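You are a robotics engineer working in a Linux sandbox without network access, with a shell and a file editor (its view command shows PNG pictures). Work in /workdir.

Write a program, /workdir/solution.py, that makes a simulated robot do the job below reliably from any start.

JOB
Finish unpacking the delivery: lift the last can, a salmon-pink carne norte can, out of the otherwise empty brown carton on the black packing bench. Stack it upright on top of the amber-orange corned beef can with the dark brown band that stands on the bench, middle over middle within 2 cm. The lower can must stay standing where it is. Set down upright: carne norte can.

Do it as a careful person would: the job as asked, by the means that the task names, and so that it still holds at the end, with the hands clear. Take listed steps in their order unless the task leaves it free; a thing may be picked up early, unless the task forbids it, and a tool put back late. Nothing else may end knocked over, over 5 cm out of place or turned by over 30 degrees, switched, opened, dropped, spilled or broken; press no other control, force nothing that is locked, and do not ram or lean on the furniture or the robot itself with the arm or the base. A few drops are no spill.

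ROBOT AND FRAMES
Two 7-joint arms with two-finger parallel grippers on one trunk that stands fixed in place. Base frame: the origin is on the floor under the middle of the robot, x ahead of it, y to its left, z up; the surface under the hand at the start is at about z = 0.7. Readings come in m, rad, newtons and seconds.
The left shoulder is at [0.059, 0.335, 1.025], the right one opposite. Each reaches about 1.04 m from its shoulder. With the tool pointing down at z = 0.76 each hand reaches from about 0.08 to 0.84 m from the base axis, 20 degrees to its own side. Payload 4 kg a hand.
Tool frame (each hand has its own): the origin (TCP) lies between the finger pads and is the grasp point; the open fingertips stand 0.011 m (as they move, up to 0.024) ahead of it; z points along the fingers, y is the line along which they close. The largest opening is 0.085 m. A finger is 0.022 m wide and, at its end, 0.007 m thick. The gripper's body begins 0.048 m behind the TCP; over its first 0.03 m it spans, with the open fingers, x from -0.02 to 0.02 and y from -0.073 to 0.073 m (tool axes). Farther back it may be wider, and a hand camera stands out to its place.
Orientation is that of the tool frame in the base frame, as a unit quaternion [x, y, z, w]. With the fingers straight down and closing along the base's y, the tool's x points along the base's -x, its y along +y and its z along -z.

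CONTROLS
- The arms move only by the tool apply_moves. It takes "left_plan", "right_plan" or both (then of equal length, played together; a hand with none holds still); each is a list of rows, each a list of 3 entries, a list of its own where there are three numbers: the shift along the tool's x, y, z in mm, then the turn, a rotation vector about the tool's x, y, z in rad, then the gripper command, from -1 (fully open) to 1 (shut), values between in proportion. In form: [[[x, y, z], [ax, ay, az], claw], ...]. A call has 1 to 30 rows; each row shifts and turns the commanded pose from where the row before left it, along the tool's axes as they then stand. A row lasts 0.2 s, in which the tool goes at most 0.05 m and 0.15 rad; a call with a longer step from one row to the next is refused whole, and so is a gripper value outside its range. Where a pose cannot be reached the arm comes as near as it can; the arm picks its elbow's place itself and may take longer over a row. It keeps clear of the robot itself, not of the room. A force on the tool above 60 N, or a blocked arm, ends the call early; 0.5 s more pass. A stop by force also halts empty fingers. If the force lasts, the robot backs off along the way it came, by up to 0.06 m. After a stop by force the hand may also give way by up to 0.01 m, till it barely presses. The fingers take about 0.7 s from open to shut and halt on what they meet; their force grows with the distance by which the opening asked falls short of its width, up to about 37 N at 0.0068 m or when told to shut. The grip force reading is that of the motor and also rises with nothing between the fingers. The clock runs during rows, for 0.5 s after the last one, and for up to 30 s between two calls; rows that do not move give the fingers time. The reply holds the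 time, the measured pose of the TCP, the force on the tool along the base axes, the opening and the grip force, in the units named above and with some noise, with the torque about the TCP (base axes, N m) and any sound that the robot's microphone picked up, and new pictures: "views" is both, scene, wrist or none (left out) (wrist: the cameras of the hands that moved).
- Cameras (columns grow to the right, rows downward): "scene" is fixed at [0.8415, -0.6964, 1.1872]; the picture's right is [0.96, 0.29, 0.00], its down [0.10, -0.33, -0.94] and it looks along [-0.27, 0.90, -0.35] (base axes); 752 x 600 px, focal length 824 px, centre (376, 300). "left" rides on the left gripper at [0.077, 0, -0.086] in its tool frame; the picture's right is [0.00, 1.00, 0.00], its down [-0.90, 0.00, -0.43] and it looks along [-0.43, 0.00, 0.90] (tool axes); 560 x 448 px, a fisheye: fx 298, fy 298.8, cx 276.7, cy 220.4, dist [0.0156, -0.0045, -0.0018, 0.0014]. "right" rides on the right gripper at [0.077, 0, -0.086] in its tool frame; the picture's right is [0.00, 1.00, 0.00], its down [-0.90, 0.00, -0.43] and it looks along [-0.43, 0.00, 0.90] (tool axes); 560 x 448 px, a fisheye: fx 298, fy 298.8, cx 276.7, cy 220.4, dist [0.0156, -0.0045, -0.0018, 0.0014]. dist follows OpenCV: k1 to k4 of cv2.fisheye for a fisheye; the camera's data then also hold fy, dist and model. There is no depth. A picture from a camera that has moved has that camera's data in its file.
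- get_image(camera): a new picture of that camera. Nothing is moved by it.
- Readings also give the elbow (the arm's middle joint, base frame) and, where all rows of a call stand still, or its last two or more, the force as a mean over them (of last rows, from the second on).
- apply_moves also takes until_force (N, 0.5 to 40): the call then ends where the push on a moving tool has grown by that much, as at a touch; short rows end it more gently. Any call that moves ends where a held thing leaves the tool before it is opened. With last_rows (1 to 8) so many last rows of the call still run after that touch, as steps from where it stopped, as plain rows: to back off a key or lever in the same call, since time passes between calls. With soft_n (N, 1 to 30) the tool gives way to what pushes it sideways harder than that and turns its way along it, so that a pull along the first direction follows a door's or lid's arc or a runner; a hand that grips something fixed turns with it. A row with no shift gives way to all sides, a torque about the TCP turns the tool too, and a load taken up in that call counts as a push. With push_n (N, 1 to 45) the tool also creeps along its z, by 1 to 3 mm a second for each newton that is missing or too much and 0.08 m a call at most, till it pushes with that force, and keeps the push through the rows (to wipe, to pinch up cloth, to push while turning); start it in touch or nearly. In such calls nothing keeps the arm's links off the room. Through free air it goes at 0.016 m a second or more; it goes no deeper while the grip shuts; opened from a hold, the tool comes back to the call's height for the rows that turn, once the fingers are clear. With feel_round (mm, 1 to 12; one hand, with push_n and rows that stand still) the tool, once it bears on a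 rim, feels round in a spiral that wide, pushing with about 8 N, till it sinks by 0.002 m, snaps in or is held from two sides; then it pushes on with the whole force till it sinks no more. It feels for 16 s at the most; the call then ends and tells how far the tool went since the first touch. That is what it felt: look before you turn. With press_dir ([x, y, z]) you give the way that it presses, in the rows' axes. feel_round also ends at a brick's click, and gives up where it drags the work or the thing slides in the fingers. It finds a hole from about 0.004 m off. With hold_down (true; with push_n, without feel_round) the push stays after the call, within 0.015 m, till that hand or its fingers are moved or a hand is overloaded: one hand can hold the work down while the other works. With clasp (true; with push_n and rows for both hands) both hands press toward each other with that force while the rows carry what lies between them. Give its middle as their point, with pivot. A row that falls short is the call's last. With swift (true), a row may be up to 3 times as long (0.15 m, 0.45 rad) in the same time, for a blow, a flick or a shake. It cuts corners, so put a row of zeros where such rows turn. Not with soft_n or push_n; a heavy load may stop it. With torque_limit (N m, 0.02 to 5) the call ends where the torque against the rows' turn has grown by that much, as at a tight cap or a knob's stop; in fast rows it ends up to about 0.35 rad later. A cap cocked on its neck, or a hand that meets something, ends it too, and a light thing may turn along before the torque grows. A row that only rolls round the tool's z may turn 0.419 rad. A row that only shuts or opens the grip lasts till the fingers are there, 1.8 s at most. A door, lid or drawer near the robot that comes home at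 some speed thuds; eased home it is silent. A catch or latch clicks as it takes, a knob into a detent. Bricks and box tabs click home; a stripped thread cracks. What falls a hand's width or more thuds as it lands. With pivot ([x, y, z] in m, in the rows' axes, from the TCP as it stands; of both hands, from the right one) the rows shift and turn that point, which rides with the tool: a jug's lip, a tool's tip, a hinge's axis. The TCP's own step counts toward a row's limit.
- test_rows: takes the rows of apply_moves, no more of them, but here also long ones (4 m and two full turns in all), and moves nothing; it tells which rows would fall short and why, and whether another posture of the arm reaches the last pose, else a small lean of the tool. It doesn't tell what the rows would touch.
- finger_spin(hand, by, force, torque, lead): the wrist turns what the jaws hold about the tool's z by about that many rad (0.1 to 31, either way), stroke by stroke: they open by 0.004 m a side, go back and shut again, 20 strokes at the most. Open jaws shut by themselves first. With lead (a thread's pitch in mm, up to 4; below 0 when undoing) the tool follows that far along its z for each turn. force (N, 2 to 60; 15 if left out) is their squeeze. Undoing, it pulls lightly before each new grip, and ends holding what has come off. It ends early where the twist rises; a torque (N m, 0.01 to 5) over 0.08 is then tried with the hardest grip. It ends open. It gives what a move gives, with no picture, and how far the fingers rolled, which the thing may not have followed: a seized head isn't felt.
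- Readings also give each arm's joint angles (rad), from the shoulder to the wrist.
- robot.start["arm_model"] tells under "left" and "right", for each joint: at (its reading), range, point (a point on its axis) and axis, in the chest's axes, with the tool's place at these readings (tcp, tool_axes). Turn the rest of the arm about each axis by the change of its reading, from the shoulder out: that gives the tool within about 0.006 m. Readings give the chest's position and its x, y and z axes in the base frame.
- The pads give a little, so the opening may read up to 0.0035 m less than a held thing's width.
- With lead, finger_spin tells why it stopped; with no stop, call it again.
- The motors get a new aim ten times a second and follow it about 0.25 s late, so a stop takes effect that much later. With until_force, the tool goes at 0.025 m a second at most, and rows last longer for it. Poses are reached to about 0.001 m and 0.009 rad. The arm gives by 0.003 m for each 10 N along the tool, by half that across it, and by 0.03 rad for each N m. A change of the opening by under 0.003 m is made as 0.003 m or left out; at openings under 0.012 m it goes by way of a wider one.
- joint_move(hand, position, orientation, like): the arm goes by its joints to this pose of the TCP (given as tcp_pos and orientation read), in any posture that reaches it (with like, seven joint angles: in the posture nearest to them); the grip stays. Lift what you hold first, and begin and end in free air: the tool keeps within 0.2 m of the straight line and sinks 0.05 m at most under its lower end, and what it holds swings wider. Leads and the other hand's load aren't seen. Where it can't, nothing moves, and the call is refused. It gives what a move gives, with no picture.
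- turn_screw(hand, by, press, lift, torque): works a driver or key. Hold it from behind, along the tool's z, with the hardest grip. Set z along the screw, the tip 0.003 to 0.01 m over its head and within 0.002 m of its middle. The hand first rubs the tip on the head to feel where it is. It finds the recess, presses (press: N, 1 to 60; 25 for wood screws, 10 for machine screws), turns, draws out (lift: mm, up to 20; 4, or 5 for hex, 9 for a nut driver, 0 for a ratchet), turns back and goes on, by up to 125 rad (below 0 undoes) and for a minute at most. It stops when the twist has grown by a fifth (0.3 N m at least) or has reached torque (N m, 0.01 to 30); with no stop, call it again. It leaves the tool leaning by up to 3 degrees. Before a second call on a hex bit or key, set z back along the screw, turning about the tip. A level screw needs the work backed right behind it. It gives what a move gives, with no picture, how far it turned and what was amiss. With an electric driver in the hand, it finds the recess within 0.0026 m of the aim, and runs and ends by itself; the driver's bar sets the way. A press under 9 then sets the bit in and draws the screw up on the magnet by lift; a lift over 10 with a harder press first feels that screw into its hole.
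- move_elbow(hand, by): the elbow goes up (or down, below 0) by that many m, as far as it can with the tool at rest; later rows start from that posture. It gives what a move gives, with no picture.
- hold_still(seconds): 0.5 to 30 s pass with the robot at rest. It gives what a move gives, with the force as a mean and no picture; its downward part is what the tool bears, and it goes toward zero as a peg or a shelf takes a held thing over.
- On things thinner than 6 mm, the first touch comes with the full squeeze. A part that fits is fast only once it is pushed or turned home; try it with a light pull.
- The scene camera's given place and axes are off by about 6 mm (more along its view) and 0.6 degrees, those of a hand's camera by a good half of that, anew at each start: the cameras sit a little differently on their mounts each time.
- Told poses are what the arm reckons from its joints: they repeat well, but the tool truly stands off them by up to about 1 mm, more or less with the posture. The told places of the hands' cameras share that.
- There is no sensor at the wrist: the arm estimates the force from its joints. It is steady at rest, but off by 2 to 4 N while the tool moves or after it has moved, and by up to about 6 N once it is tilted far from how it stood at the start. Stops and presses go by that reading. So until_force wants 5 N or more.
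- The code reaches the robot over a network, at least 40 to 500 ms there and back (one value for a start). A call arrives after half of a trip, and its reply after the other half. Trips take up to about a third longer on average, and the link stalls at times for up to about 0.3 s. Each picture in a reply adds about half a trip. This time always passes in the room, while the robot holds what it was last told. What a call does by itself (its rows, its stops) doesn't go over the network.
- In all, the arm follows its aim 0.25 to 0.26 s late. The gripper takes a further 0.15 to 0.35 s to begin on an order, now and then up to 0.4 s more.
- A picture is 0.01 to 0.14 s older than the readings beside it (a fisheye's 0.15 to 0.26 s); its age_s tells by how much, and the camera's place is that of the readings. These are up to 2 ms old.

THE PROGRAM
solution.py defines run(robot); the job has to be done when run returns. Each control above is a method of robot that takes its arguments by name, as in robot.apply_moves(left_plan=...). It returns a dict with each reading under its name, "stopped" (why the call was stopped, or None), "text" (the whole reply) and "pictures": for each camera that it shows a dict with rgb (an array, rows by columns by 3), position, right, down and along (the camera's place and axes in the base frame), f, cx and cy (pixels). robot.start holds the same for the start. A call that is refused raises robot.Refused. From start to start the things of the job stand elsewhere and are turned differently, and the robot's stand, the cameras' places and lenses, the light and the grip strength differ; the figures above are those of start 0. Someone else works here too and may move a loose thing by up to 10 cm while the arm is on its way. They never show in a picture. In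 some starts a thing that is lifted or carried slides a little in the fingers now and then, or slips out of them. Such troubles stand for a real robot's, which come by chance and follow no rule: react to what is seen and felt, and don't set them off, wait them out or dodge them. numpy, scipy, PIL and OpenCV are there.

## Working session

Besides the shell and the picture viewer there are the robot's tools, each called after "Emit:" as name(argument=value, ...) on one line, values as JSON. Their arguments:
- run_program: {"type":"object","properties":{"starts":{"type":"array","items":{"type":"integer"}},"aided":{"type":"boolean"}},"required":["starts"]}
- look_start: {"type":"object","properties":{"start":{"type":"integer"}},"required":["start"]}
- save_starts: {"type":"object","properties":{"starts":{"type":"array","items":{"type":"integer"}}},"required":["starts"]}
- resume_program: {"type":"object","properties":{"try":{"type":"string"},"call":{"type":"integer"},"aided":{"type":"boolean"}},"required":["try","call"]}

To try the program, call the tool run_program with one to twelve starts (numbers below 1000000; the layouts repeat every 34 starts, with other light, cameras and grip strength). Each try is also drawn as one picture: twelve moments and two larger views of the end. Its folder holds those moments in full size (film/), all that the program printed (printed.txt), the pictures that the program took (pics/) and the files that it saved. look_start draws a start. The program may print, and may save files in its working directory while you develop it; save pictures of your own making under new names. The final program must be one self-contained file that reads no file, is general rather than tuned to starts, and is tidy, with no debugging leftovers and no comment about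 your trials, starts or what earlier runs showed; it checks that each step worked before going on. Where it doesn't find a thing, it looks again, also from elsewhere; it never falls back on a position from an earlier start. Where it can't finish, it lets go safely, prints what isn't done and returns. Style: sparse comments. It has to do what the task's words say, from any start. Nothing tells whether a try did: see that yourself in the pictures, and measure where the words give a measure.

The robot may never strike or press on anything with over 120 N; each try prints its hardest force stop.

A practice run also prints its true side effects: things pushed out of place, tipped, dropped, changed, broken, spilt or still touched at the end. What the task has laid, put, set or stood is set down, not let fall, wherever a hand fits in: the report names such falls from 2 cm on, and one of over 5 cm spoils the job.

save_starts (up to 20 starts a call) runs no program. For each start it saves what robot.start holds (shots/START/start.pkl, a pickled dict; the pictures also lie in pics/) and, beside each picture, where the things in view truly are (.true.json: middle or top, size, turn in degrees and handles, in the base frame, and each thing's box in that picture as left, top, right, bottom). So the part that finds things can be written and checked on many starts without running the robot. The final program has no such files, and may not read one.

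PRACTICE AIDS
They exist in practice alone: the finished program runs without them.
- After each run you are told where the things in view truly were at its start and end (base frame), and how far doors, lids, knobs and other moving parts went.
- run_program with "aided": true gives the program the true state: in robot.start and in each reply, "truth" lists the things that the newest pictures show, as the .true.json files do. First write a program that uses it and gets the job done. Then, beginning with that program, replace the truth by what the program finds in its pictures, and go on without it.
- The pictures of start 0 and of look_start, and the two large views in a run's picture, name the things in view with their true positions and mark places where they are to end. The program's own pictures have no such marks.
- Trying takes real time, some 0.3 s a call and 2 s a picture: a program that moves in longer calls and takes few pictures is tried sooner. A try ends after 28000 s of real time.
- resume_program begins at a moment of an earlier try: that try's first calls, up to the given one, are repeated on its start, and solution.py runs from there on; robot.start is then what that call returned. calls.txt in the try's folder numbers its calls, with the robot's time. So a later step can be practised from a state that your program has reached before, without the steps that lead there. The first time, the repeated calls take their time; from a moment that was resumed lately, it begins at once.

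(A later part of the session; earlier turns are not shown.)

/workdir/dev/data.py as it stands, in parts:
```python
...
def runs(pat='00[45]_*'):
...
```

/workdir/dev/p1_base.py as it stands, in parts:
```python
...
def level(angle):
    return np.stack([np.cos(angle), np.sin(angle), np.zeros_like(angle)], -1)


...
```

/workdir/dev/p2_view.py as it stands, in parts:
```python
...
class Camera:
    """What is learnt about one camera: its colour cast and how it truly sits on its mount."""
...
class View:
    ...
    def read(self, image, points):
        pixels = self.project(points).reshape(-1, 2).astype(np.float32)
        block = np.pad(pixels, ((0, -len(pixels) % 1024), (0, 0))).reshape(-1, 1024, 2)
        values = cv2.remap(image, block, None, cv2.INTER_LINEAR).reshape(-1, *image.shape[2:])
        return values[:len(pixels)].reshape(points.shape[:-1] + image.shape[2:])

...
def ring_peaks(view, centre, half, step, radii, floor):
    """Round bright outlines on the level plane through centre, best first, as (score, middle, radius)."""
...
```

```bash
cd /workdir; ls -la . dev runs; cat dev/p1_base.py dev/p2_view.py dev/p3_cans.py
```

```text
.:
total 36
drwxr-xr-x  7 agent agent 4096 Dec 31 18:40 .
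drwxr-xr-x 22 root  root  4096 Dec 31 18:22 ..
drwxr-xr-x  2 agent agent 4096 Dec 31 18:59 dev
drwxr-xr-x  2 agent agent 4096 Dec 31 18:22 pics
drwxr-xr-x 16 agent agent 4096 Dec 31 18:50 runs
drwxr-xr-x 36 agent agent 4096 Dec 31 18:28 shots
-rw-r--r--  1 agent agent 5360 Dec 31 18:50 solution.py
drwxr-xr-x  3 agent agent 4096 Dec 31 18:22 start0

dev:
total 4204
drwxr-xr-x 2 agent agent    4096 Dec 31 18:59 .
drwxr-xr-x 7 agent agent    4096 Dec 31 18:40 ..
-rw-r--r-- 1 agent agent    8117 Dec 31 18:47 aided1.py
-rw-r--r-- 1 agent agent    1380 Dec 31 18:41 cam.py
-rw-r--r-- 1 agent agent     638 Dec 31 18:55 data.py
-rw-r--r-- 1 agent agent    1388 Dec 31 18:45 geom.py
-rw-r--r-- 1 agent agent    4599 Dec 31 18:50 head.py
-rw-r--r-- 1 agent agent    1504 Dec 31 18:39 kin.py
-rw-r--r-- 1 agent agent 1242564 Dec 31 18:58 m0.png
-rw-r--r-- 1 agent agent 1557379 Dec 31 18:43 m1.png
-rw-r--r-- 1 agent agent 1398211 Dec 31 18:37 m2.png
-rw-r--r-- 1 agent agent     485 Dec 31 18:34 mont.py
-rw-r--r-- 1 agent agent     431 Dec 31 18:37 mont2.py
-rw-r--r-- 1 agent agent    2334 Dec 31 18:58 p1_base.py
-rw-r--r-- 1 agent agent    6768 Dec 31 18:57 p2_view.py
-rw-r--r-- 1 agent agent    3924 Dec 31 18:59 p3_cans.py
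-rw-r--r-- 1 agent agent     650 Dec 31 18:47 show.py
-rw-r--r-- 1 agent agent     831 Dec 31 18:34 summ.py
-rw-r--r-- 1 agent agent     473 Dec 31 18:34 summ2.py
-rw-r--r-- 1 agent agent     519 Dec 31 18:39 t1.py
-rw-r--r-- 1 agent agent    1625 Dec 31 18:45 t2.py
-rw-r--r-- 1 agent agent    1225 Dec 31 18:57 t3.py
-rw-r--r-- 1 agent agent    1884 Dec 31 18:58 t4.py
-rw-r--r-- 1 agent agent    1533 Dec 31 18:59 t5.py

runs:
total 64
drwxr-xr-x 16 agent agent 4096 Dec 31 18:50 .
drwxr-xr-x  7 agent agent 4096 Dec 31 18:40 ..
drwxr-xr-x  4 agent agent 4096 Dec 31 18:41 003_start14
drwxr-xr-x  4 agent agent 4096 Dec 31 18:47 004_start0
drwxr-xr-x  4 agent agent 4096 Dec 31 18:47 004_start1
drwxr-xr-x  4 agent agent 4096 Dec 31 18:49 005_start10
drwxr-xr-x  4 agent agent 4096 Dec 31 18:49 005_start16
drwxr-xr-x  4 agent agent 4096 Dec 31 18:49 005_start2
drwxr-xr-x  4 agent agent 4096 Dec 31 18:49 005_start25
drwxr-xr-x  4 agent agent 4096 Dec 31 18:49 005_start27
drwxr-xr-x  4 agent agent 4096 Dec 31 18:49 005_start28
drwxr-xr-x  4 agent agent 4096 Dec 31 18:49 005_start35
drwxr-xr-x  4 agent agent 4096 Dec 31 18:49 005_start5
drwxr-xr-x  4 agent agent 4096 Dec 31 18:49 005_start6
drwxr-xr-x  4 agent agent 4096 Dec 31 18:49 005_start7
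drwxr-xr-x  4 agent agent 4096 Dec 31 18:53 006_start2
"""Lift the carne norte can out of its carton and stack it on the corned beef can."""
import itertools

import cv2
import numpy as np
from scipy.ndimage import maximum_filter
from scipy.optimize import least_squares
from scipy.spatial.transform import Rotation

HANDS = ("left", "right")
SIDE = {"left": 1, "right": -1}
UP = np.array([0.0, 0.0, 1.0])
BENCH = 0.7
RADIUS, HEIGHT = 0.0263, 0.088
NEST = 0.004
WIDEST = 0.085
CAMERA = np.array([0.077, 0.0, -0.086])


# ---------------------------------------------------------------- geometry

def unit(v):
    v = np.asarray(v, float)
    return v / np.linalg.norm(v, axis=-1, keepdims=True)


def turn(vector):
    return Rotation.from_rotvec(vector).as_matrix()


def level(angle):
    return np.stack([np.cos(angle), np.sin(angle), np.zeros_like(angle)], -1)


def heading(v):
    return np.arctan2(v[1], v[0])


def apart(a, b):
    return np.linalg.norm((np.asarray(a) - b)[..., :2], axis=-1)


def grid(*axes):
    return np.array(list(itertools.product(*axes)), float)


def tool_axes(yaw, tilt):
    """Fingers lean from straight down toward yaw and close level; the camera rides on top."""
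    z = np.sin(tilt) * level(yaw) - np.cos(tilt) * UP
    y = level(yaw - np.pi / 2)
    return np.column_stack([np.cross(y, z), y, z])


def hand_parts(opening):
    """Convex parts of the hand, each as spheres (x, y, z, radius) in the tool frame."""
    half, tip = opening / 2, 0.024 - 0.013 * (opening / WIDEST) ** 2
    parts = [
        grid([0], [0], np.arange(-0.125, -0.33, -0.008), [0.038]),
        grid([-0.02, 0.02], [-0.038, 0.038], [-0.05, -0.105], [0]),
        grid([-0.056, -0.035], [-0.018, 0.018], [-0.128, -0.116, -0.104, -0.092], [0]),
        grid([0.072, 0.099], [-0.014, 0.014], [-0.12, -0.092], [0]),
        grid([0.045, 0.08], [-0.047, 0.047], [-0.17, -0.143], [0]),
    ]
    links = [(half, tip - 0.04), (half + 0.031, tip - 0.048), (0.07, -0.095), (0.012, -0.075)]
    for s in (-1, 1):
        parts.append(grid([-0.011, 0.011], [s * half, s * (half + 0.009)], [tip, tip - 0.02, tip - 0.04], [0]))
        parts.append(np.array([(x, s * y, z, 0) for x in (-0.018, 0.018) for y, z in links]))
    return parts


def tool_pose(reading, hand):
    return np.array(reading[hand + "_tcp_pos"]), Rotation.from_quat(reading[hand + "_orientation"]).as_matrix()


# ---------------------------------------------------------------- pictures

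class Camera:
    """What is learnt about one camera: its colour cast and how it truly sits on its mount."""

    def __init__(self):
        self.gain = None
        self.shift, self.twist = np.zeros(3), np.zeros(3)


class View:
    def __init__(self, name, picture, reading, camera):
        self.name, self.lens, self.camera = name, picture, camera
        self.told_place = np.array(picture["position"], float)
        self.told_axes = np.column_stack([picture["right"], picture["down"], picture["along"]])
        rgb = picture["rgb"].astype(np.float32)
        self.free = self.unhidden(rgb.shape[:2], reading)
        if camera.gain is None:
            bench = grid(np.arange(0.35, 0.7, 0.01), np.arange(-0.2, 0.3, 0.01), [BENCH])
            seen = self.read(cv2.blur(rgb, (5, 5)), bench)[self.sees(bench)] + 1
            camera.gain = np.median(seen.mean(1, keepdims=True) / seen, 0) if len(seen) > 30 else np.ones(3)
        self.rgb = rgb * camera.gain.astype(np.float32)
        self.log = np.log(self.rgb + 12)
        self.grey = np.log(self.rgb.mean(2) + 12)

    @property
    def place(self):
        return self.told_place + self.told_axes @ self.camera.shift

    @property
    def axes(self):
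        return self.told_axes @ turn(self.camera.twist)

    def project(self, points):
        lens = self.lens
        x, y, z = np.moveaxis((points - self.place) @ self.axes, -1, 0)
        if lens.get("model") == "fisheye":
            r = np.hypot(x, y) + 1e-9
            angle = np.minimum(np.arctan2(r, z), 1.7)
            scale = angle * np.polyval([*lens["dist"][::-1], 1], angle ** 2) / r
        else:
            scale = 1 / np.maximum(z, 0.01)
        return np.stack([lens["cx"] + lens["f"] * x * scale, lens["cy"] + lens.get("fy", lens["f"]) * y * scale], -1)

    def read(self, image, points):
        pixels = self.project(points).reshape(-1, 2).astype(np.float32)
        block = np.pad(pixels, ((0, -len(pixels) % 1024), (0, 0))).reshape(-1, 1024, 2)
        values = cv2.remap(image, block, None, cv2.INTER_LINEAR).reshape(-1, *image.shape[2:])
        return values[:len(pixels)].reshape(points.shape[:-1] + image.shape[2:])

    def sees(self, points):
        return self.read(self.free, points) > 0.9

    def pixel(self, point):
        return np.linalg.norm(point - self.place) / self.lens["f"]

    def unhidden(self, shape, reading):
        free = np.zeros(shape, np.float32)
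        free[3:-3, 3:-3] = 1
        if self.lens.get("model") == "fisheye":
            v, u = np.indices(shape)
            free[np.hypot(u - self.lens["cx"], v - self.lens["cy"]) > 1.05 * self.lens["f"]] = 0
        for hand in HANDS:
            p, axes = tool_pose(reading, hand)
            parts = hand_parts(reading[hand + "_grip_width"])
            for part in parts[1:2] + parts[5:] if hand == self.name else parts:
                corners = part[:, None, :3] + part[:, None, 3:] * np.vstack([np.eye(3), -np.eye(3)])
                points = p + corners.reshape(-1, 3) @ axes.T
                points = points[(points - self.place) @ self.axes[:, 2] > 0]
                if len(points) > 2:
                    cv2.fillConvexPoly(free, cv2.convexHull(self.project(points).astype(np.int32)), 0)
        return free


def ring_peaks(view, centre, half, step, radii, floor):
    """Round bright outlines on the level plane through centre, best first, as (score, middle, radius)."""
    offsets = np.arange(-half, half, step)
    points = centre + np.stack([*np.meshgrid(offsets, offsets, indexing="ij"), np.zeros((len(offsets),) * 2)], -1)
    smooth = cv2.GaussianBlur(view.grey, (0, 0), max(0.6, 0.7 * step / view.pixel(centre)))
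    gx, gy = np.gradient(view.read(smooth, points), step / 0.001)
    free = cv2.erode(view.sees(points).astype(np.float32), np.ones((3, 3)))
    weight = free / (np.hypot(gx, gy) + 0.06)
    scores = []
    for radius in radii:
        n = int(radius / step) + 3
        x, y = np.mgrid[-n:n + 1, -n:n + 1]
        r = np.hypot(x, y) + 1e-9
        ring = np.exp(-((r - radius / step) / 0.9) ** 2)
        ring /= ring.sum()
        edge = cv2.filter2D(gx * weight, -1, -ring * x / r) + cv2.filter2D(gy * weight, -1, -ring * y / r)
        scores.append(edge / np.maximum(cv2.filter2D(free, -1, ring), 0.75))
    best, which = np.max(scores, 0), np.argmax(scores, 0)
    peaks = np.argwhere((best == maximum_filter(best, int(0.03 / step))) & (best > floor))
    found = [(best[i, j], points[i, j], radii[which[i, j]]) for i, j in peaks]
    return sorted(found, key=lambda f: -f[0])


def fit_rim(view, middle, radius):
    """Fit the lid's outer edge; gives its middle in space, ranged by its size, and the share of edge that fits."""
    spokes = level(np.arange(96) * np.pi / 48)
    pixel = view.pixel(middle)
    for window in (0.0015 + 1.5 * pixel, 0.0005 + 1.5 * pixel, 0.0003 + 1.2 * pixel):
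        rs = radius + np.linspace(-1, 1, 31) * window
        points = middle + spokes[:, None] * rs[:, None]
        reach = spokes[:, None] * 0.7 * pixel
        drop = view.read(view.grey, points - reach) - view.read(view.grey, points + reach)
        drop = cv2.GaussianBlur((drop + np.roll(drop, 1, 0) + np.roll(drop, -1, 0)) / 3, (7, 1), 0)
        at, strength = drop.argmax(1), drop.max(1)
        good = view.sees(points[:, 15]) & (strength > 0.04) & (at > 0) & (at < 30)
        if good.sum() < 30:
            return None, 0.0
        design = np.column_stack([spokes[good, :2], np.ones(good.sum())])
        weight = base = np.minimum(strength[good], 0.3)
        for _ in range(6):
            fit = np.linalg.lstsq(design * weight[:, None], rs[at[good]] * weight, rcond=None)[0]
            miss = (design @ fit - rs[at[good]]) / (0.0002 + 0.5 * pixel)
            weight = base / (1 + miss ** 2)
        middle, radius = middle + np.append(fit[:2], 0), fit[2]
    size = radius - 0.35 * pixel
    return view.place + (middle - view.place) * RADIUS / size, (np.abs(miss) < 1.2).sum() / len(spokes)


def lid_near(view, guess, within=0.015):
    """The middle of a level lid that lies about at guess, or None."""
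    if not view.sees(guess + 0.02 * level(np.arange(6.0))).any():
        return None
    spread = max(0.002, RADIUS * 0.02 / np.linalg.norm(guess - view.place))
    radii = RADIUS + np.arange(-spread, spread + 0.001, 0.001)
    peaks = [p for p in ring_peaks(view, guess, within + 0.04, 0.001, radii, 0.25) if apart(p[1], guess) < within]
    if not peaks:
        return None
    middle, share = fit_rim(view, *peaks[0][1:])
    return middle if share > 0.5 else None


def on_level(view, point, z):
    return view.place + (point - view.place) * (z - view.place[2]) / (point[2] - view.place[2])


def hue_saturation_value(rgb):
    hsv = cv2.cvtColor(rgb.reshape(1, -1, 3) / 255, cv2.COLOR_RGB2HSV).reshape(rgb.shape)
    return (hsv[..., 0] + 90) % 360 - 90, hsv[..., 1], hsv[..., 2]


def read_label(view, top):
    """'beef', 'carne' or 'other' for the can that stands under this lid; None if its side is not in view."""
    toward = view.place - top
    side = top + RADIUS * level(heading(toward) + np.linspace(-0.9, 0.9, 20))
    band, body = (side - np.linspace(*span, 12)[:, None, None] * UP for span in ((0.008, 0.017), (0.036, 0.078)))
    seen = view.sees(body)
    if np.linalg.norm(toward[:2]) < 0.3 * toward[2] or seen.mean() < 0.6:
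        return None
    hue, saturation, value = (c[seen] for c in hue_saturation_value(view.read(view.rgb, body)))
    vivid = saturation >= np.median(saturation)
    hue, saturation, value = (np.median(c[vivid]) for c in (hue, saturation, value))
    band_value = np.percentile(hue_saturation_value(view.read(view.rgb, band))[2], 35)
    if saturation > 0.38 and band_value < 0.85 * value:
        if -5 < hue < 18:
            return "carne"
        if 20 < hue < 35 and saturation > 0.5:
            return "beef"
    return "other"


class Can:
    """A can standing in one place, with every sighting of its lid there."""

    def __init__(self, top):
        self.top, self.sightings, self.votes = top, [], []
        self.gone = False

    def add(self, view, point):
        self.sightings.append((view, (point - view.place) @ view.axes))
        self.votes.append(read_label(view, on_level(view, point, self.top[2])))

    def share(self, kind):
        return self.votes.count(kind) / (len(self.votes) - self.votes.count(None) + 0.5)


def adjust(cameras, cans):
    """Solve for the cameras' true mounts and the cans' places from all sightings."""
    names = list(cameras)
    rows = [(names.index(view.name), k, view.told_place, view.told_axes, seen, view.lens["f"])
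            for k, can in enumerate(cans) for view, seen in can.sightings]
    if not rows:
        return
    which, lid, place, axes, seen, focal = (np.array(column) for column in zip(*rows))
    distance = np.linalg.norm(seen, axis=1)
    blur = distance / focal / RADIUS
    spread = np.array([[0.003, 0.003, 0.005, 0.005, 0.005, 0.005, 0.5]]) * [[1.8 if n == "scene" else 1] for n in names]
    tops = np.array([can.top for can in cans])

    def unpack(x):
        return x[:spread.size].reshape(spread.shape) * spread, tops + x[spread.size:].reshape(-1, 3) / 1000

    def misses(x):
        mount, lids = unpack(x)
        local = np.einsum("ni,nij->nj", lids[lid] - place, axes) - mount[which, :3]
        local -= np.cross(mount[which, 3:6], local)
        far = np.linalg.norm(local, axis=1)
        aside = (local / far[:, None] - unit(seen)) * (distance / (0.0003 + 0.25 * distance / focal))[:, None]
        along = (far / distance - 1 - mount[which, 6] * blur) / (0.004 + 0.3 * blur)
        each = np.column_stack([aside, along])
        each /= (1 + (each ** 2).sum(1, keepdims=True) / 8) ** 0.4
        return np.concatenate([each.ravel(), x[:spread.size], (lids[:, 2] - BENCH - HEIGHT) / 0.008])

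    mount, lids = unpack(least_squares(misses, np.zeros(spread.size + tops.size), max_nfev=40).x)
    for name, m in zip(names, mount):
        cameras[name].shift, cameras[name].twist, cameras[name].bleed = m[:3], m[3:6], m[6]
    for can, top in zip(cans, lids):
        can.top = top


def standing_lids(view):
    """Lids at the height of a can that stands on the bench or in the carton."""
    found = []
    for _, middle, radius in ring_peaks(view, np.array([0.65, 0, BENCH + HEIGHT]), 0.7, 0.002,
                                        [0.025, 0.027, 0.029], 0.4)[:8]:
        point, share = fit_rim(view, middle, radius)
        if share > 0.6 and -0.05 < (point[2] - middle[2]) / (view.place[2] - middle[2]) < 0.12:
            found.append(point)
    return found
```

```bash
cd /workdir; cat dev/aided1.py; cat dev/data.py dev/show.py dev/t5.py
```

```text
import numpy as np
from scipy.spatial.transform import Rotation as Rot
class Arm:
    def __init__(s,start,hand):
        m=start['arm_model'][hand]
        s.q0=np.array(m['at']); s.lim=np.array(m['range'])
        C=np.array(start['chest axes']).T; o=np.array(start['chest position'])
        s.pt=np.array(m['point'])@C.T+o; s.ax=np.array(m['axis'])@C.T
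        s.ax/=np.linalg.norm(s.ax,axis=1)[:,None]
        s.tcp=C@np.array(m['tcp'])+o; s.R=C@np.array(m['tool_axes']).T
    def fk(s,q):
        R=np.eye(3); t=np.zeros(3); P=[];A=[]
        for p,a,d in zip(s.pt,s.ax,q-s.q0):
            P.append(R@p+t);A.append(R@a)
            K=np.array([[0,-a[2],a[1]],[a[2],0,-a[0]],[-a[1],a[0],0]])
            Q=np.eye(3)+np.sin(d)*K+(1-np.cos(d))*K@K
            t=t+R@(p-Q@p); R=R@Q
        return R@s.tcp+t,R@s.R,np.array(P),np.array(A)
    def ik(s,p,R,q,it=100):
        q=np.array(q,float)
        for i in range(it):
            pp,RR,P,A=s.fk(q)
            e=np.r_[p-pp,0.3*Rot.from_matrix(R@RR.T).as_rotvec()]
            if np.linalg.norm(e)<1e-4: break
            J=np.vstack([np.cross(A,pp-P).T,0.3*A.T])
            dq=J.T@np.linalg.solve(J@J.T+1e-4*np.eye(6),e)
            q=np.clip(q+dq*min(1,0.3/np.abs(dq).max()),s.lim[:,0],s.lim[:,1])
        return q,np.linalg.norm(e)
def tool(yaw,tilt,flip=True):
    z=np.array([np.sin(tilt)*np.cos(yaw),np.sin(tilt)*np.sin(yaw),-np.cos(tilt)])
    y=np.array([-np.sin(yaw),np.cos(yaw),0])*(-1 if flip else 1)
    return np.c_[np.cross(y,z),y,z]
import numpy as np
UP=np.array([0,0,1.])
def unit(v):
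    v=np.asarray(v,float); return v/np.linalg.norm(v,axis=-1,keepdims=True)
def box_points(xs,ys,zs):
    return [(x,y,z,0.0) for x in xs for y in ys for z in zs]
def hand_spheres(opening):
    h=opening/2; tip=0.024-0.013*(opening/0.085)**2
    s=[(0,0,z,0.038) for z in np.arange(-0.125,-0.31,-0.008)]
    s+=[(0.0375*np.cos(a),0.0375*np.sin(a),-0.105,0) for a in np.arange(12)*np.pi/6]
    s+=box_points([-0.056],[-0.018,0.018],[-0.128,-0.116,-0.104,-0.092])
    s+=box_points([0.072,0.099],[-0.014,0.014],[-0.12,-0.09])
    s+=box_points([0.055,0.08],[-0.047,0.047],[-0.165,-0.143])
    s+=box_points([-0.011,0.011],[-h-0.007,h+0.007,-h,h],[tip,tip-0.018])
    s+=box_points([-0.015,0.015],[-h-0.031,h+0.031],[tip-0.048])
    s+=box_points([-0.02,0.02],[-0.073,0.073],[-0.07,-0.095])
    return np.array(s,float)
def slab(a,b,c,thick):
    """Box on the face with edge a-b that reaches to c; it lies on the side of -(b-a)x(c-a)"""
    u=unit(b-a); n=unit(np.cross(u,c-a)); v=np.cross(n,u)
    half=np.array([np.linalg.norm(b-a)/2,(c-a)@v/2,thick/2])
    return (a+b)/2+v*half[1]-n*half[2],np.c_[u,v,n],half
def clearance(P,r,boxes):
    d=np.full(P.shape[:-1],1.0)
    for c,A,h in boxes:
        q=np.abs((P-c)@A)-h
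        d=np.minimum(d,np.linalg.norm(np.maximum(q,0),axis=-1)+np.minimum(q.max(-1),0))
    return (d-r).min(-1)
import pickle
def print(*a):
    open('out.txt','a').write(' '.join(map(str,a))+'\n')
RIM=np.array([(0.750,0.124,.874),(0.777,-0.238,.874),(0.928,-0.18,.874),(0.930,0.128,.874)])
FLO=np.array([(0.763,0.12,.704),(0.793,-0.222,.704),(0.933,-0.203,.704),(0.942,0.126,.704)])
def claw(w): return float(np.clip(1-2*w/0.085,-1,1))
def run(robot):
    st={'r':robot.start,'T':{}}; log=[('start',robot.start)]
    arms={h:Arm(robot.start,h) for h in ['left','right']}
    def note(tag,r):
        st['r']=r; log.append((tag,r))
        for t in r.get('truth',[]): st['T'][t['name']]=t
    note('s',robot.start); log.pop()
    def pose(h): return np.array(st['r'][h+'_tcp_pos']),Rot.from_quat(st['r'][h+'_orientation']).as_matrix()
    def go(tag,h,way,cl,views='both',step=0.03,still=2,**kw):
        p0,R0=pose(h); rows=[]
        for p,R in way:
            rv=Rot.from_matrix(R0.T@R).as_rotvec()
            n=int(max(np.linalg.norm(p-p0)/step,np.linalg.norm(rv)/0.14))+1; Rc=R0
            for i in range(n):
                rows.append([list(1000*Rc.T@(p-p0)/n),list(rv/n),cl]); Rc=Rc@Rot.from_rotvec(rv/n).as_matrix()
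            p0,R0=p,R
        rows+=[[[0,0,0],[0,0,0],cl]]*still
        while rows:
            r=robot.apply_moves(**{h+'_plan':rows[:30]},views=views if len(rows)<=30 else 'none',**kw); rows=rows[30:]
            if r['stopped']: break
        note(tag,r); p,R=pose(h); c=st['T'].get('carne norte can'); b=st['T']['corned beef can']
        print(tag,h,'err',np.round((p-p0)*1000,1),round(np.linalg.norm(Rot.from_matrix(R0.T@R).as_rotvec()),3),'q4',r[h+'_joint angles'][3],'F',r[h+'_force'],'w',r[h+'_grip_width'],r[h+'_grasp_force'],r['stopped'],r['clock'],'|',c['centre'],c['tilt'],np.round(1000*R.T@(c['centre']-p)),b['centre'])
        return r
    def top(n): return np.array(st['T'][n]['centre'])+0.044*UP
    def within(h,p,R):
        w=p-0.3095*R[:,2]-arms[h].pt[1]; k=np.sqrt(0.731**2-w[2]**2)/np.hypot(*w[:2])
        return p-np.r_[w[:2]*max(0,1-k),0]
    o=top('tomato sardine can')-[0.56,-0.18,0.788]
    rim,flo=RIM+o,FLO+o
    boxes=[slab(rim[i],rim[(i+1)%4],(flo[i]+flo[(i+1)%4])/2,0.03) for i in range(4)]
    boxes.append(slab(rim[3],rim[2],np.array([0.955,0,0.957])+o,0.01))
    boxes.append(slab(rim[0],rim[3],np.array([0.84,0.168,0.94])+o,0.01))
    S=hand_spheres(0.075)
    def plan(t,hands):
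        best=(-9,)
        for h in hands:
          for depth in [0.008,0.012,0.016,0.02,0.025]:
            for yaw in range(-60,61,5):
                for tilt in np.arange(10,60,1):
                    R=tool(np.radians(yaw),np.radians(tilt)); p=t-depth*UP
                    if np.linalg.norm(p-0.3095*R[:,2]-arms[h].pt[1])>0.731: continue
                    c=clearance(p+S[:,:3]@R.T,S[:,3],boxes)
                    s=min(c,0.011)+0.3*depth-tilt*1e-4
                    if s>best[0]: best=(s,h,p,R,yaw,tilt,depth,c)
        print('plan',best[1],best[4:]); return best[1:7]
    for h,s in [('left',1),('right',-1)]:
        go('survey',h,[(np.array([0.55,0.25*s,1.08]),tool(s*np.pi/2,0,False)),(np.array([0.64,0.2*s,1.1]),tool(0,np.radians(28)))],-1)
    h,p,R,yaw,tilt,depth=plan(top('carne norte can'),['left','right']); ot='left' if h=='right' else 'right'; s=1 if ot=='left' else -1
    b=top('corned beef can')
    cam=np.array([b[0]+0.02,b[1]+0.3*s,1.12]); al=unit(b+0.03*UP-cam); rt=unit(np.cross(al,[1,0,0])); 
    Rc=np.c_[rt,np.cross(al,rt),al]; M=np.array([[0,1,0],[-0.902,0,-0.431],[-0.431,0,0.902]]).T
    Rw=Rot.from_matrix(Rc@M.T).as_matrix()
    go('watch',ot,[(cam-Rw@[0.077,0,-0.086],Rw)],-1)
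    for k in range(4):
        t=top('carne norte can'); h,p,R,yaw,tilt,depth=plan(t,[h])
        go('above',h,[(within(h,p+0.21*UP,R),R)],claw(0.075))
        if np.linalg.norm(top('carne norte can')-t)>0.002: continue
        go('near',h,[(within(h,p+0.06*UP,R),R)],claw(0.075),step=0.015,until_force=10)
        if np.linalg.norm(top('carne norte can')-t)<0.002: break
        go('back',h,[(within(h,p+0.21*UP,R),R)],claw(0.075))
    go('down',h,[(p,R)],claw(0.075),step=0.01,until_force=10)
    go('shut',h,[],1,still=4)
    go('lift1',h,[(within(h,p+0.05*UP,R),R)],1,step=0.012)
    r=go('lift2',h,[(within(h,p+0.2*UP,R),R)],1,step=0.02)
    def held(): return st['r'][h+'_grip_width']>0.04
    if held():
        for k in range(3):
            b=top('corned beef can'); d=b-arms[h].pt[1]
            R2=tool(np.arctan2(d[1],d[0]),np.radians(tilt)); q=b+(0.088-depth)*UP
            go('carry',h,[(np.r_[q[:2]-0.07*unit(d[:2]),p[2]+0.2],R2)],1)
            if np.linalg.norm(top('corned beef can')-b)<0.002 or not held(): break
    if held():
        r=go('over',h,[(np.r_[q[:2],q[2]+0.05],R2),(q+0.02*UP,R2)],1,step=0.02)
        r=robot.get_image(camera=ot); r={**st['r'],**r}; note('side',r)
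    if held():
        e=top('corned beef can')-top('carne norte can'); p1,_=pose(h)
        go('set',h,[(p1+np.r_[e[:2],0],R2),(p1+e+(0.088-0.008)*UP,R2)],1,step=0.003,until_force=6)
        go('open',h,[],-1,still=4)
        p1,_=pose(h)
        go('away',h,[(p1+0.1*UP,R2)],-1,step=0.02)
    else:
        r=robot.hold_still(seconds=2); go('lost',h,[],-1)
    r=robot.get_image(camera=ot); r={**st['r'],**r}; note('end',r)
    pickle.dump(log,open('log.pkl','wb'))
import pickle,json,glob,numpy as np
def shots():
    for s in range(34):
        d=pickle.load(open(f'/workdir/shots/{s}/start.pkl','rb')); T={}
        for c in ['scene','left','right']:
            for t in json.load(open(f'/workdir/shots/{s}/pics/000_{c}.true.json'))['things']: T.setdefault(t['name'],t)
        yield s,d,T
def runs(pat='00[45]_*'):
    for f in sorted(glob.glob(f'/workdir/runs/{pat}/log.pkl')):
        L=pickle.load(open(f,'rb')); T={}; out=[]
        for tag,r in L:
            T=dict(T)
            for t in r.get('truth',[]): T[t['name']]=t
            out.append((tag,r,T))
        yield f.split('/')[-2],out
import pickle,sys,cv2,numpy as np
# show.py out run:tag:cam[:x0,y0,w] ...
ims=[];C={}
for a in sys.argv[2:]:
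    f=a.split(':'); L=C.setdefault(f[0],pickle.load(open(f'runs/{f[0]}/log.pkl','rb')))
    r=[r for t,r in L if t==f[1] and f[2] in r['pictures']][-1]; im=r['pictures'][f[2]]['rgb']
    if len(f)>3:
        x,y,w=map(int,f[3].split(',')); im=im[y:y+w*4//5,x:x+w]
    im=cv2.resize(im,(560,448),interpolation=cv2.INTER_CUBIC); cv2.putText(im,' '.join(f[:3]),(5,18),0,0.55,(255,255,0),1); ims.append(im)
while len(ims)%3: ims.append(ims[0]*0)
cv2.imwrite(sys.argv[1],np.vstack([np.hstack(ims[i:i+3]) for i in range(0,len(ims),3)])[...,::-1])
import sys,time; sys.path.insert(0,'dev')
from data import *
exec(''.join(open('dev/'+f).read() for f in ['p1_base.py','p2_view.py','p3_cans.py']))
np.set_printoptions(suppress=True,precision=1,linewidth=170)
for n,L in runs(*sys.argv[1:]):
    cams={k:Camera() for k in ['left','right','scene']}; cans=[]
    D={t:(r,T) for t,r,T in L}; h='left' if D['shut'][0]['left_grip_width']<0.06 else 'right'
    out=[]
    for tag,r,T in L:
        if tag=='down': break
        for c,p in r['pictures'].items():
            if c=='scene' and tag!='start': continue
            v=View(c,p,r,cams[c])
            for q in standing_lids(v):
                t=on_level(v,q,0.79); m=[k for k in cans if apart(k.top,t)<0.025]
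                if not m: cans.append(Can(t)); m=cans[-1:]
                m[0].add(v,q)
        t0=time.time(); adjust(cams,cans); dt=time.time()-t0
        if tag in('watch','above','near'):
            for k in ['carne norte can']+['corned beef can']*(tag=='near'):
                top=np.array(T[k]['centre'])+[0,0,.044]; c=min(cans,key=lambda c:apart(c.top,top)); out.append(str((c.top-top)*1000))
    r,T=D['down']; v=View(h,r['pictures'][h],r,cams[h]); top=np.array(T['carne norte can']['centre'])+[0,0,.044]; q=lid_near(v,top)
    q=v.place+(q-v.place)*(1+cams[h].bleed*v.pixel(q)/RADIUS)
    print(n,h,*out,'down',(q-top)*1000,cams[h].shift*1000,np.degrees(cams[h].twist),'%.2f %.1fs'%(cams[h].bleed,dt))
    print('      ',[(c.top[:2].round(2).tolist(),''.join((v or '-')[0] for v in c.votes)) for c in cans])
```

```bash
cd /workdir; python dev/show.py dev/m0.png 005_start2:down:right 005_start5:down:right 004_start1:down:left 005_start2:near:right 005_start2:lift2:right 005_start2:over:right 005_start2:side:left 005_start2:end:left 005_start2:away:right 2>&1 | tail -3; for r in 005_start2 005_start5 004_start1; do head -5 runs/$r/out.txt; done
```

```text
    r=[r for t,r in L if t==f[1] and f[2] in r['pictures']][-1]; im=r['pictures'][f[2]]['rgb']
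      ~~~~~~~~~~~~~~~~~~~~~~~~~~~~~~~~~~~~~~~~~~~~~~~~~~~~~^^^^
IndexError: list index out of range
survey left err [0.1 0.1 0.1] 0.005 q4 1.379 F [-1.2, -0.7, -1.7] w 0.0853 0.1 None 5.8 | [0.883, -0.042, 0.748] 0 [ 48. 242. 425.] [0.585, 0.124, 0.744]
survey right err [ 0.8 -0.1  0.7] 0.004 q4 1.37 F [-1.4, -0.9, -2.7] w 0.0853 0.0 None 11.8 | [0.883, -0.042, 0.748] 0 [  48. -156.  426.] [0.585, 0.124, 0.744]
plan right (35, np.int64(31), 0.025, np.float64(0.010828614055886414))
watch left err [-0.6 -0.2  0.8] 0.001 q4 1.681 F [0.1, -1.1, -1.3] w 0.0853 0.0 None 15.0 | [0.883, -0.042, 0.748] 0 [103.  67. 569.] [0.585, 0.124, 0.744]
plan right (35, np.int64(31), 0.025, np.float64(0.010828614055886414))
survey left err [ 0.2 -0.1  0.3] 0.005 q4 1.374 F [0.1, -0.2, -0.3] w 0.0852 0.2 None 5.8 | [0.883, 0.008, 0.748] 0 [ 51. 190. 425.] [0.499, -0.057, 0.744]
survey right err [0.8 0.  0.2] 0.004 q4 1.367 F [-1.7, 1.3, 1.9] w 0.0852 0.0 None 11.8 | [0.883, 0.008, 0.748] 0 [  49. -207.  425.] [0.499, -0.057, 0.744]
plan left (-30, np.int64(31), 0.025, np.float64(0.01153387375004336))
watch right err [-0.1 -0.5 -0.8] 0.005 q4 2.005 F [-0.3, 1.0, 0.2] w 0.0852 0.0 None 15.3 | [0.883, 0.008, 0.748] 0 [210.   2. 536.] [0.499, -0.057, 0.744]
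plan left (-30, np.int64(31), 0.025, np.float64(0.01153387375004336))head: cannot open 'runs/004_start1/out.txt' for reading: No such file or directory
```

View /workdir/dev/m0.png

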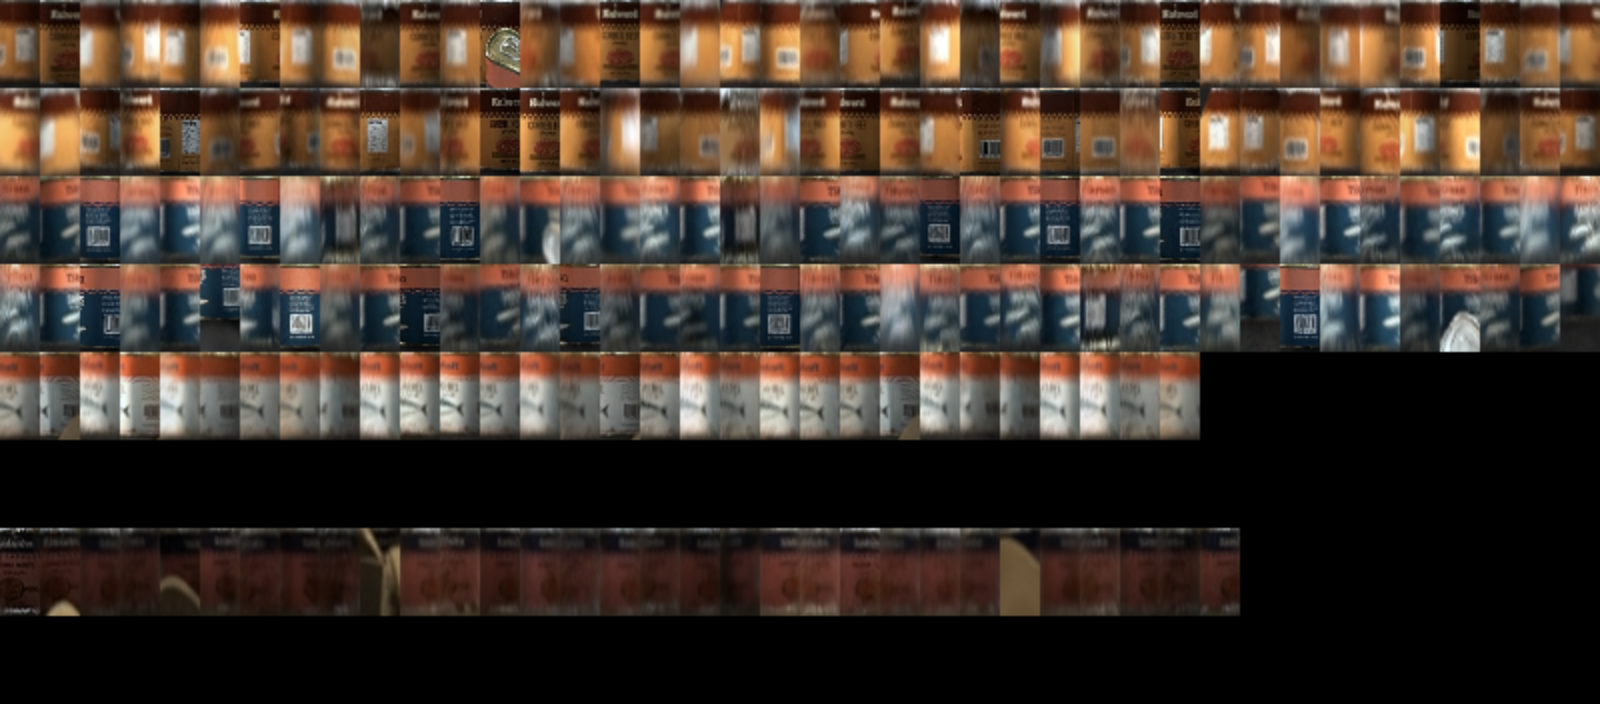

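```bash
cd /workdir; python dev/show.py dev/m0.png 005_start2:down:right 005_start5:down:left 004_start1:down:left 005_start2:near:right 005_start2:lift2:right 005_start2:over:right 005_start2:side:left 005_start2:end:left 005_start2:away:right 2>&1 | tail -3
```

```text
(no output)
```

View /workdir/dev/m0.png

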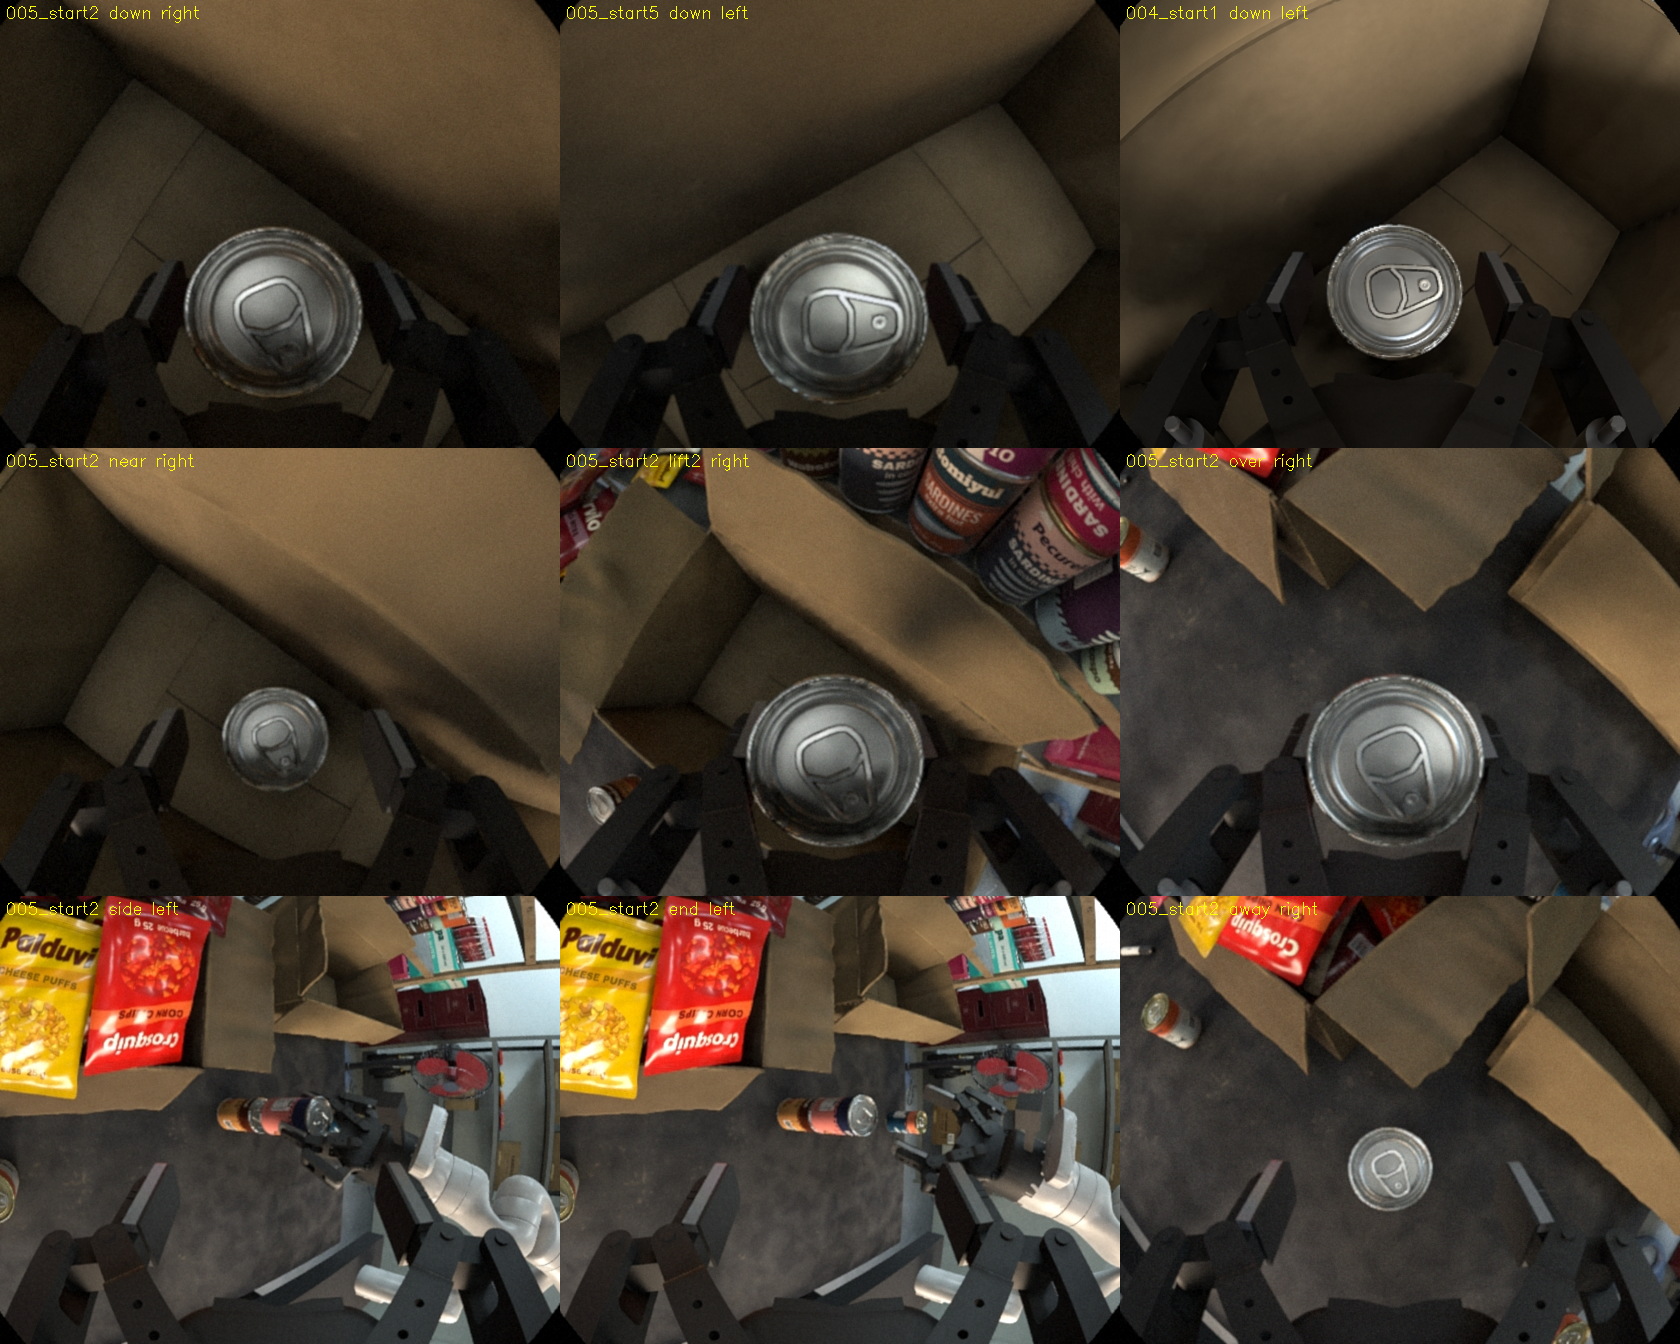

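```bash
cd /workdir; cat > dev/t6.py <<'E'
import sys,time; sys.path.insert(0,'dev')
from data import *
exec(''.join(open('dev/'+f).read() for f in ['p1_base.py','p2_view.py','p3_cans.py']))
np.set_printoptions(suppress=True,precision=1,linewidth=200)
tiles=[]
for n,L in runs():
    D={t:(r,T) for t,r,T in L}; h='left' if D['shut'][0]['left_grip_width']<0.06 else 'right'
    cam=Camera(); cam.gain=np.ones(3); row=[]
    for tag in ['near','down','lift2','over']:
        if tag not in D: row.append(np.zeros((80,192,3),np.uint8)); continue
        r,T=D[tag]; v=View(h,r['pictures'][h],r,cam); v.free[:]=1
        top=np.array(T['carne norte can']['centre'])+[0,0,.044]
        pk=ring_peaks(v,top,0.055,0.001,np.arange(0.021,0.031,0.001),0.15)
        if not pk: row.append(np.zeros((80,192,3),np.uint8)); continue
        s,m,rad=pk[0]
        pts=m+level(np.arange(192)*np.pi/96)[None]*np.linspace(0.034,0.018,80)[:,None,None]
        im=np.clip(v.read(v.rgb,pts),0,255); im=(255*(im/255)**0.6).astype(np.uint8)
        y=int((0.034-rad)/0.016*79); im[y,:8]=(255,0,0); cv2.putText(im,'%.2f'%s,(150,12),0,0.4,(255,255,0)); row.append(im)
    tiles.append(np.hstack(row))
im=np.vstack([np.hstack(tiles[i:i+2]) for i in range(0,12,2)])
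cv2.imwrite('dev/m0.png',cv2.resize(im,None,fx=1,fy=1.6)[...,::-1])
E
python dev/t6.py
```

```text
(no output)
```

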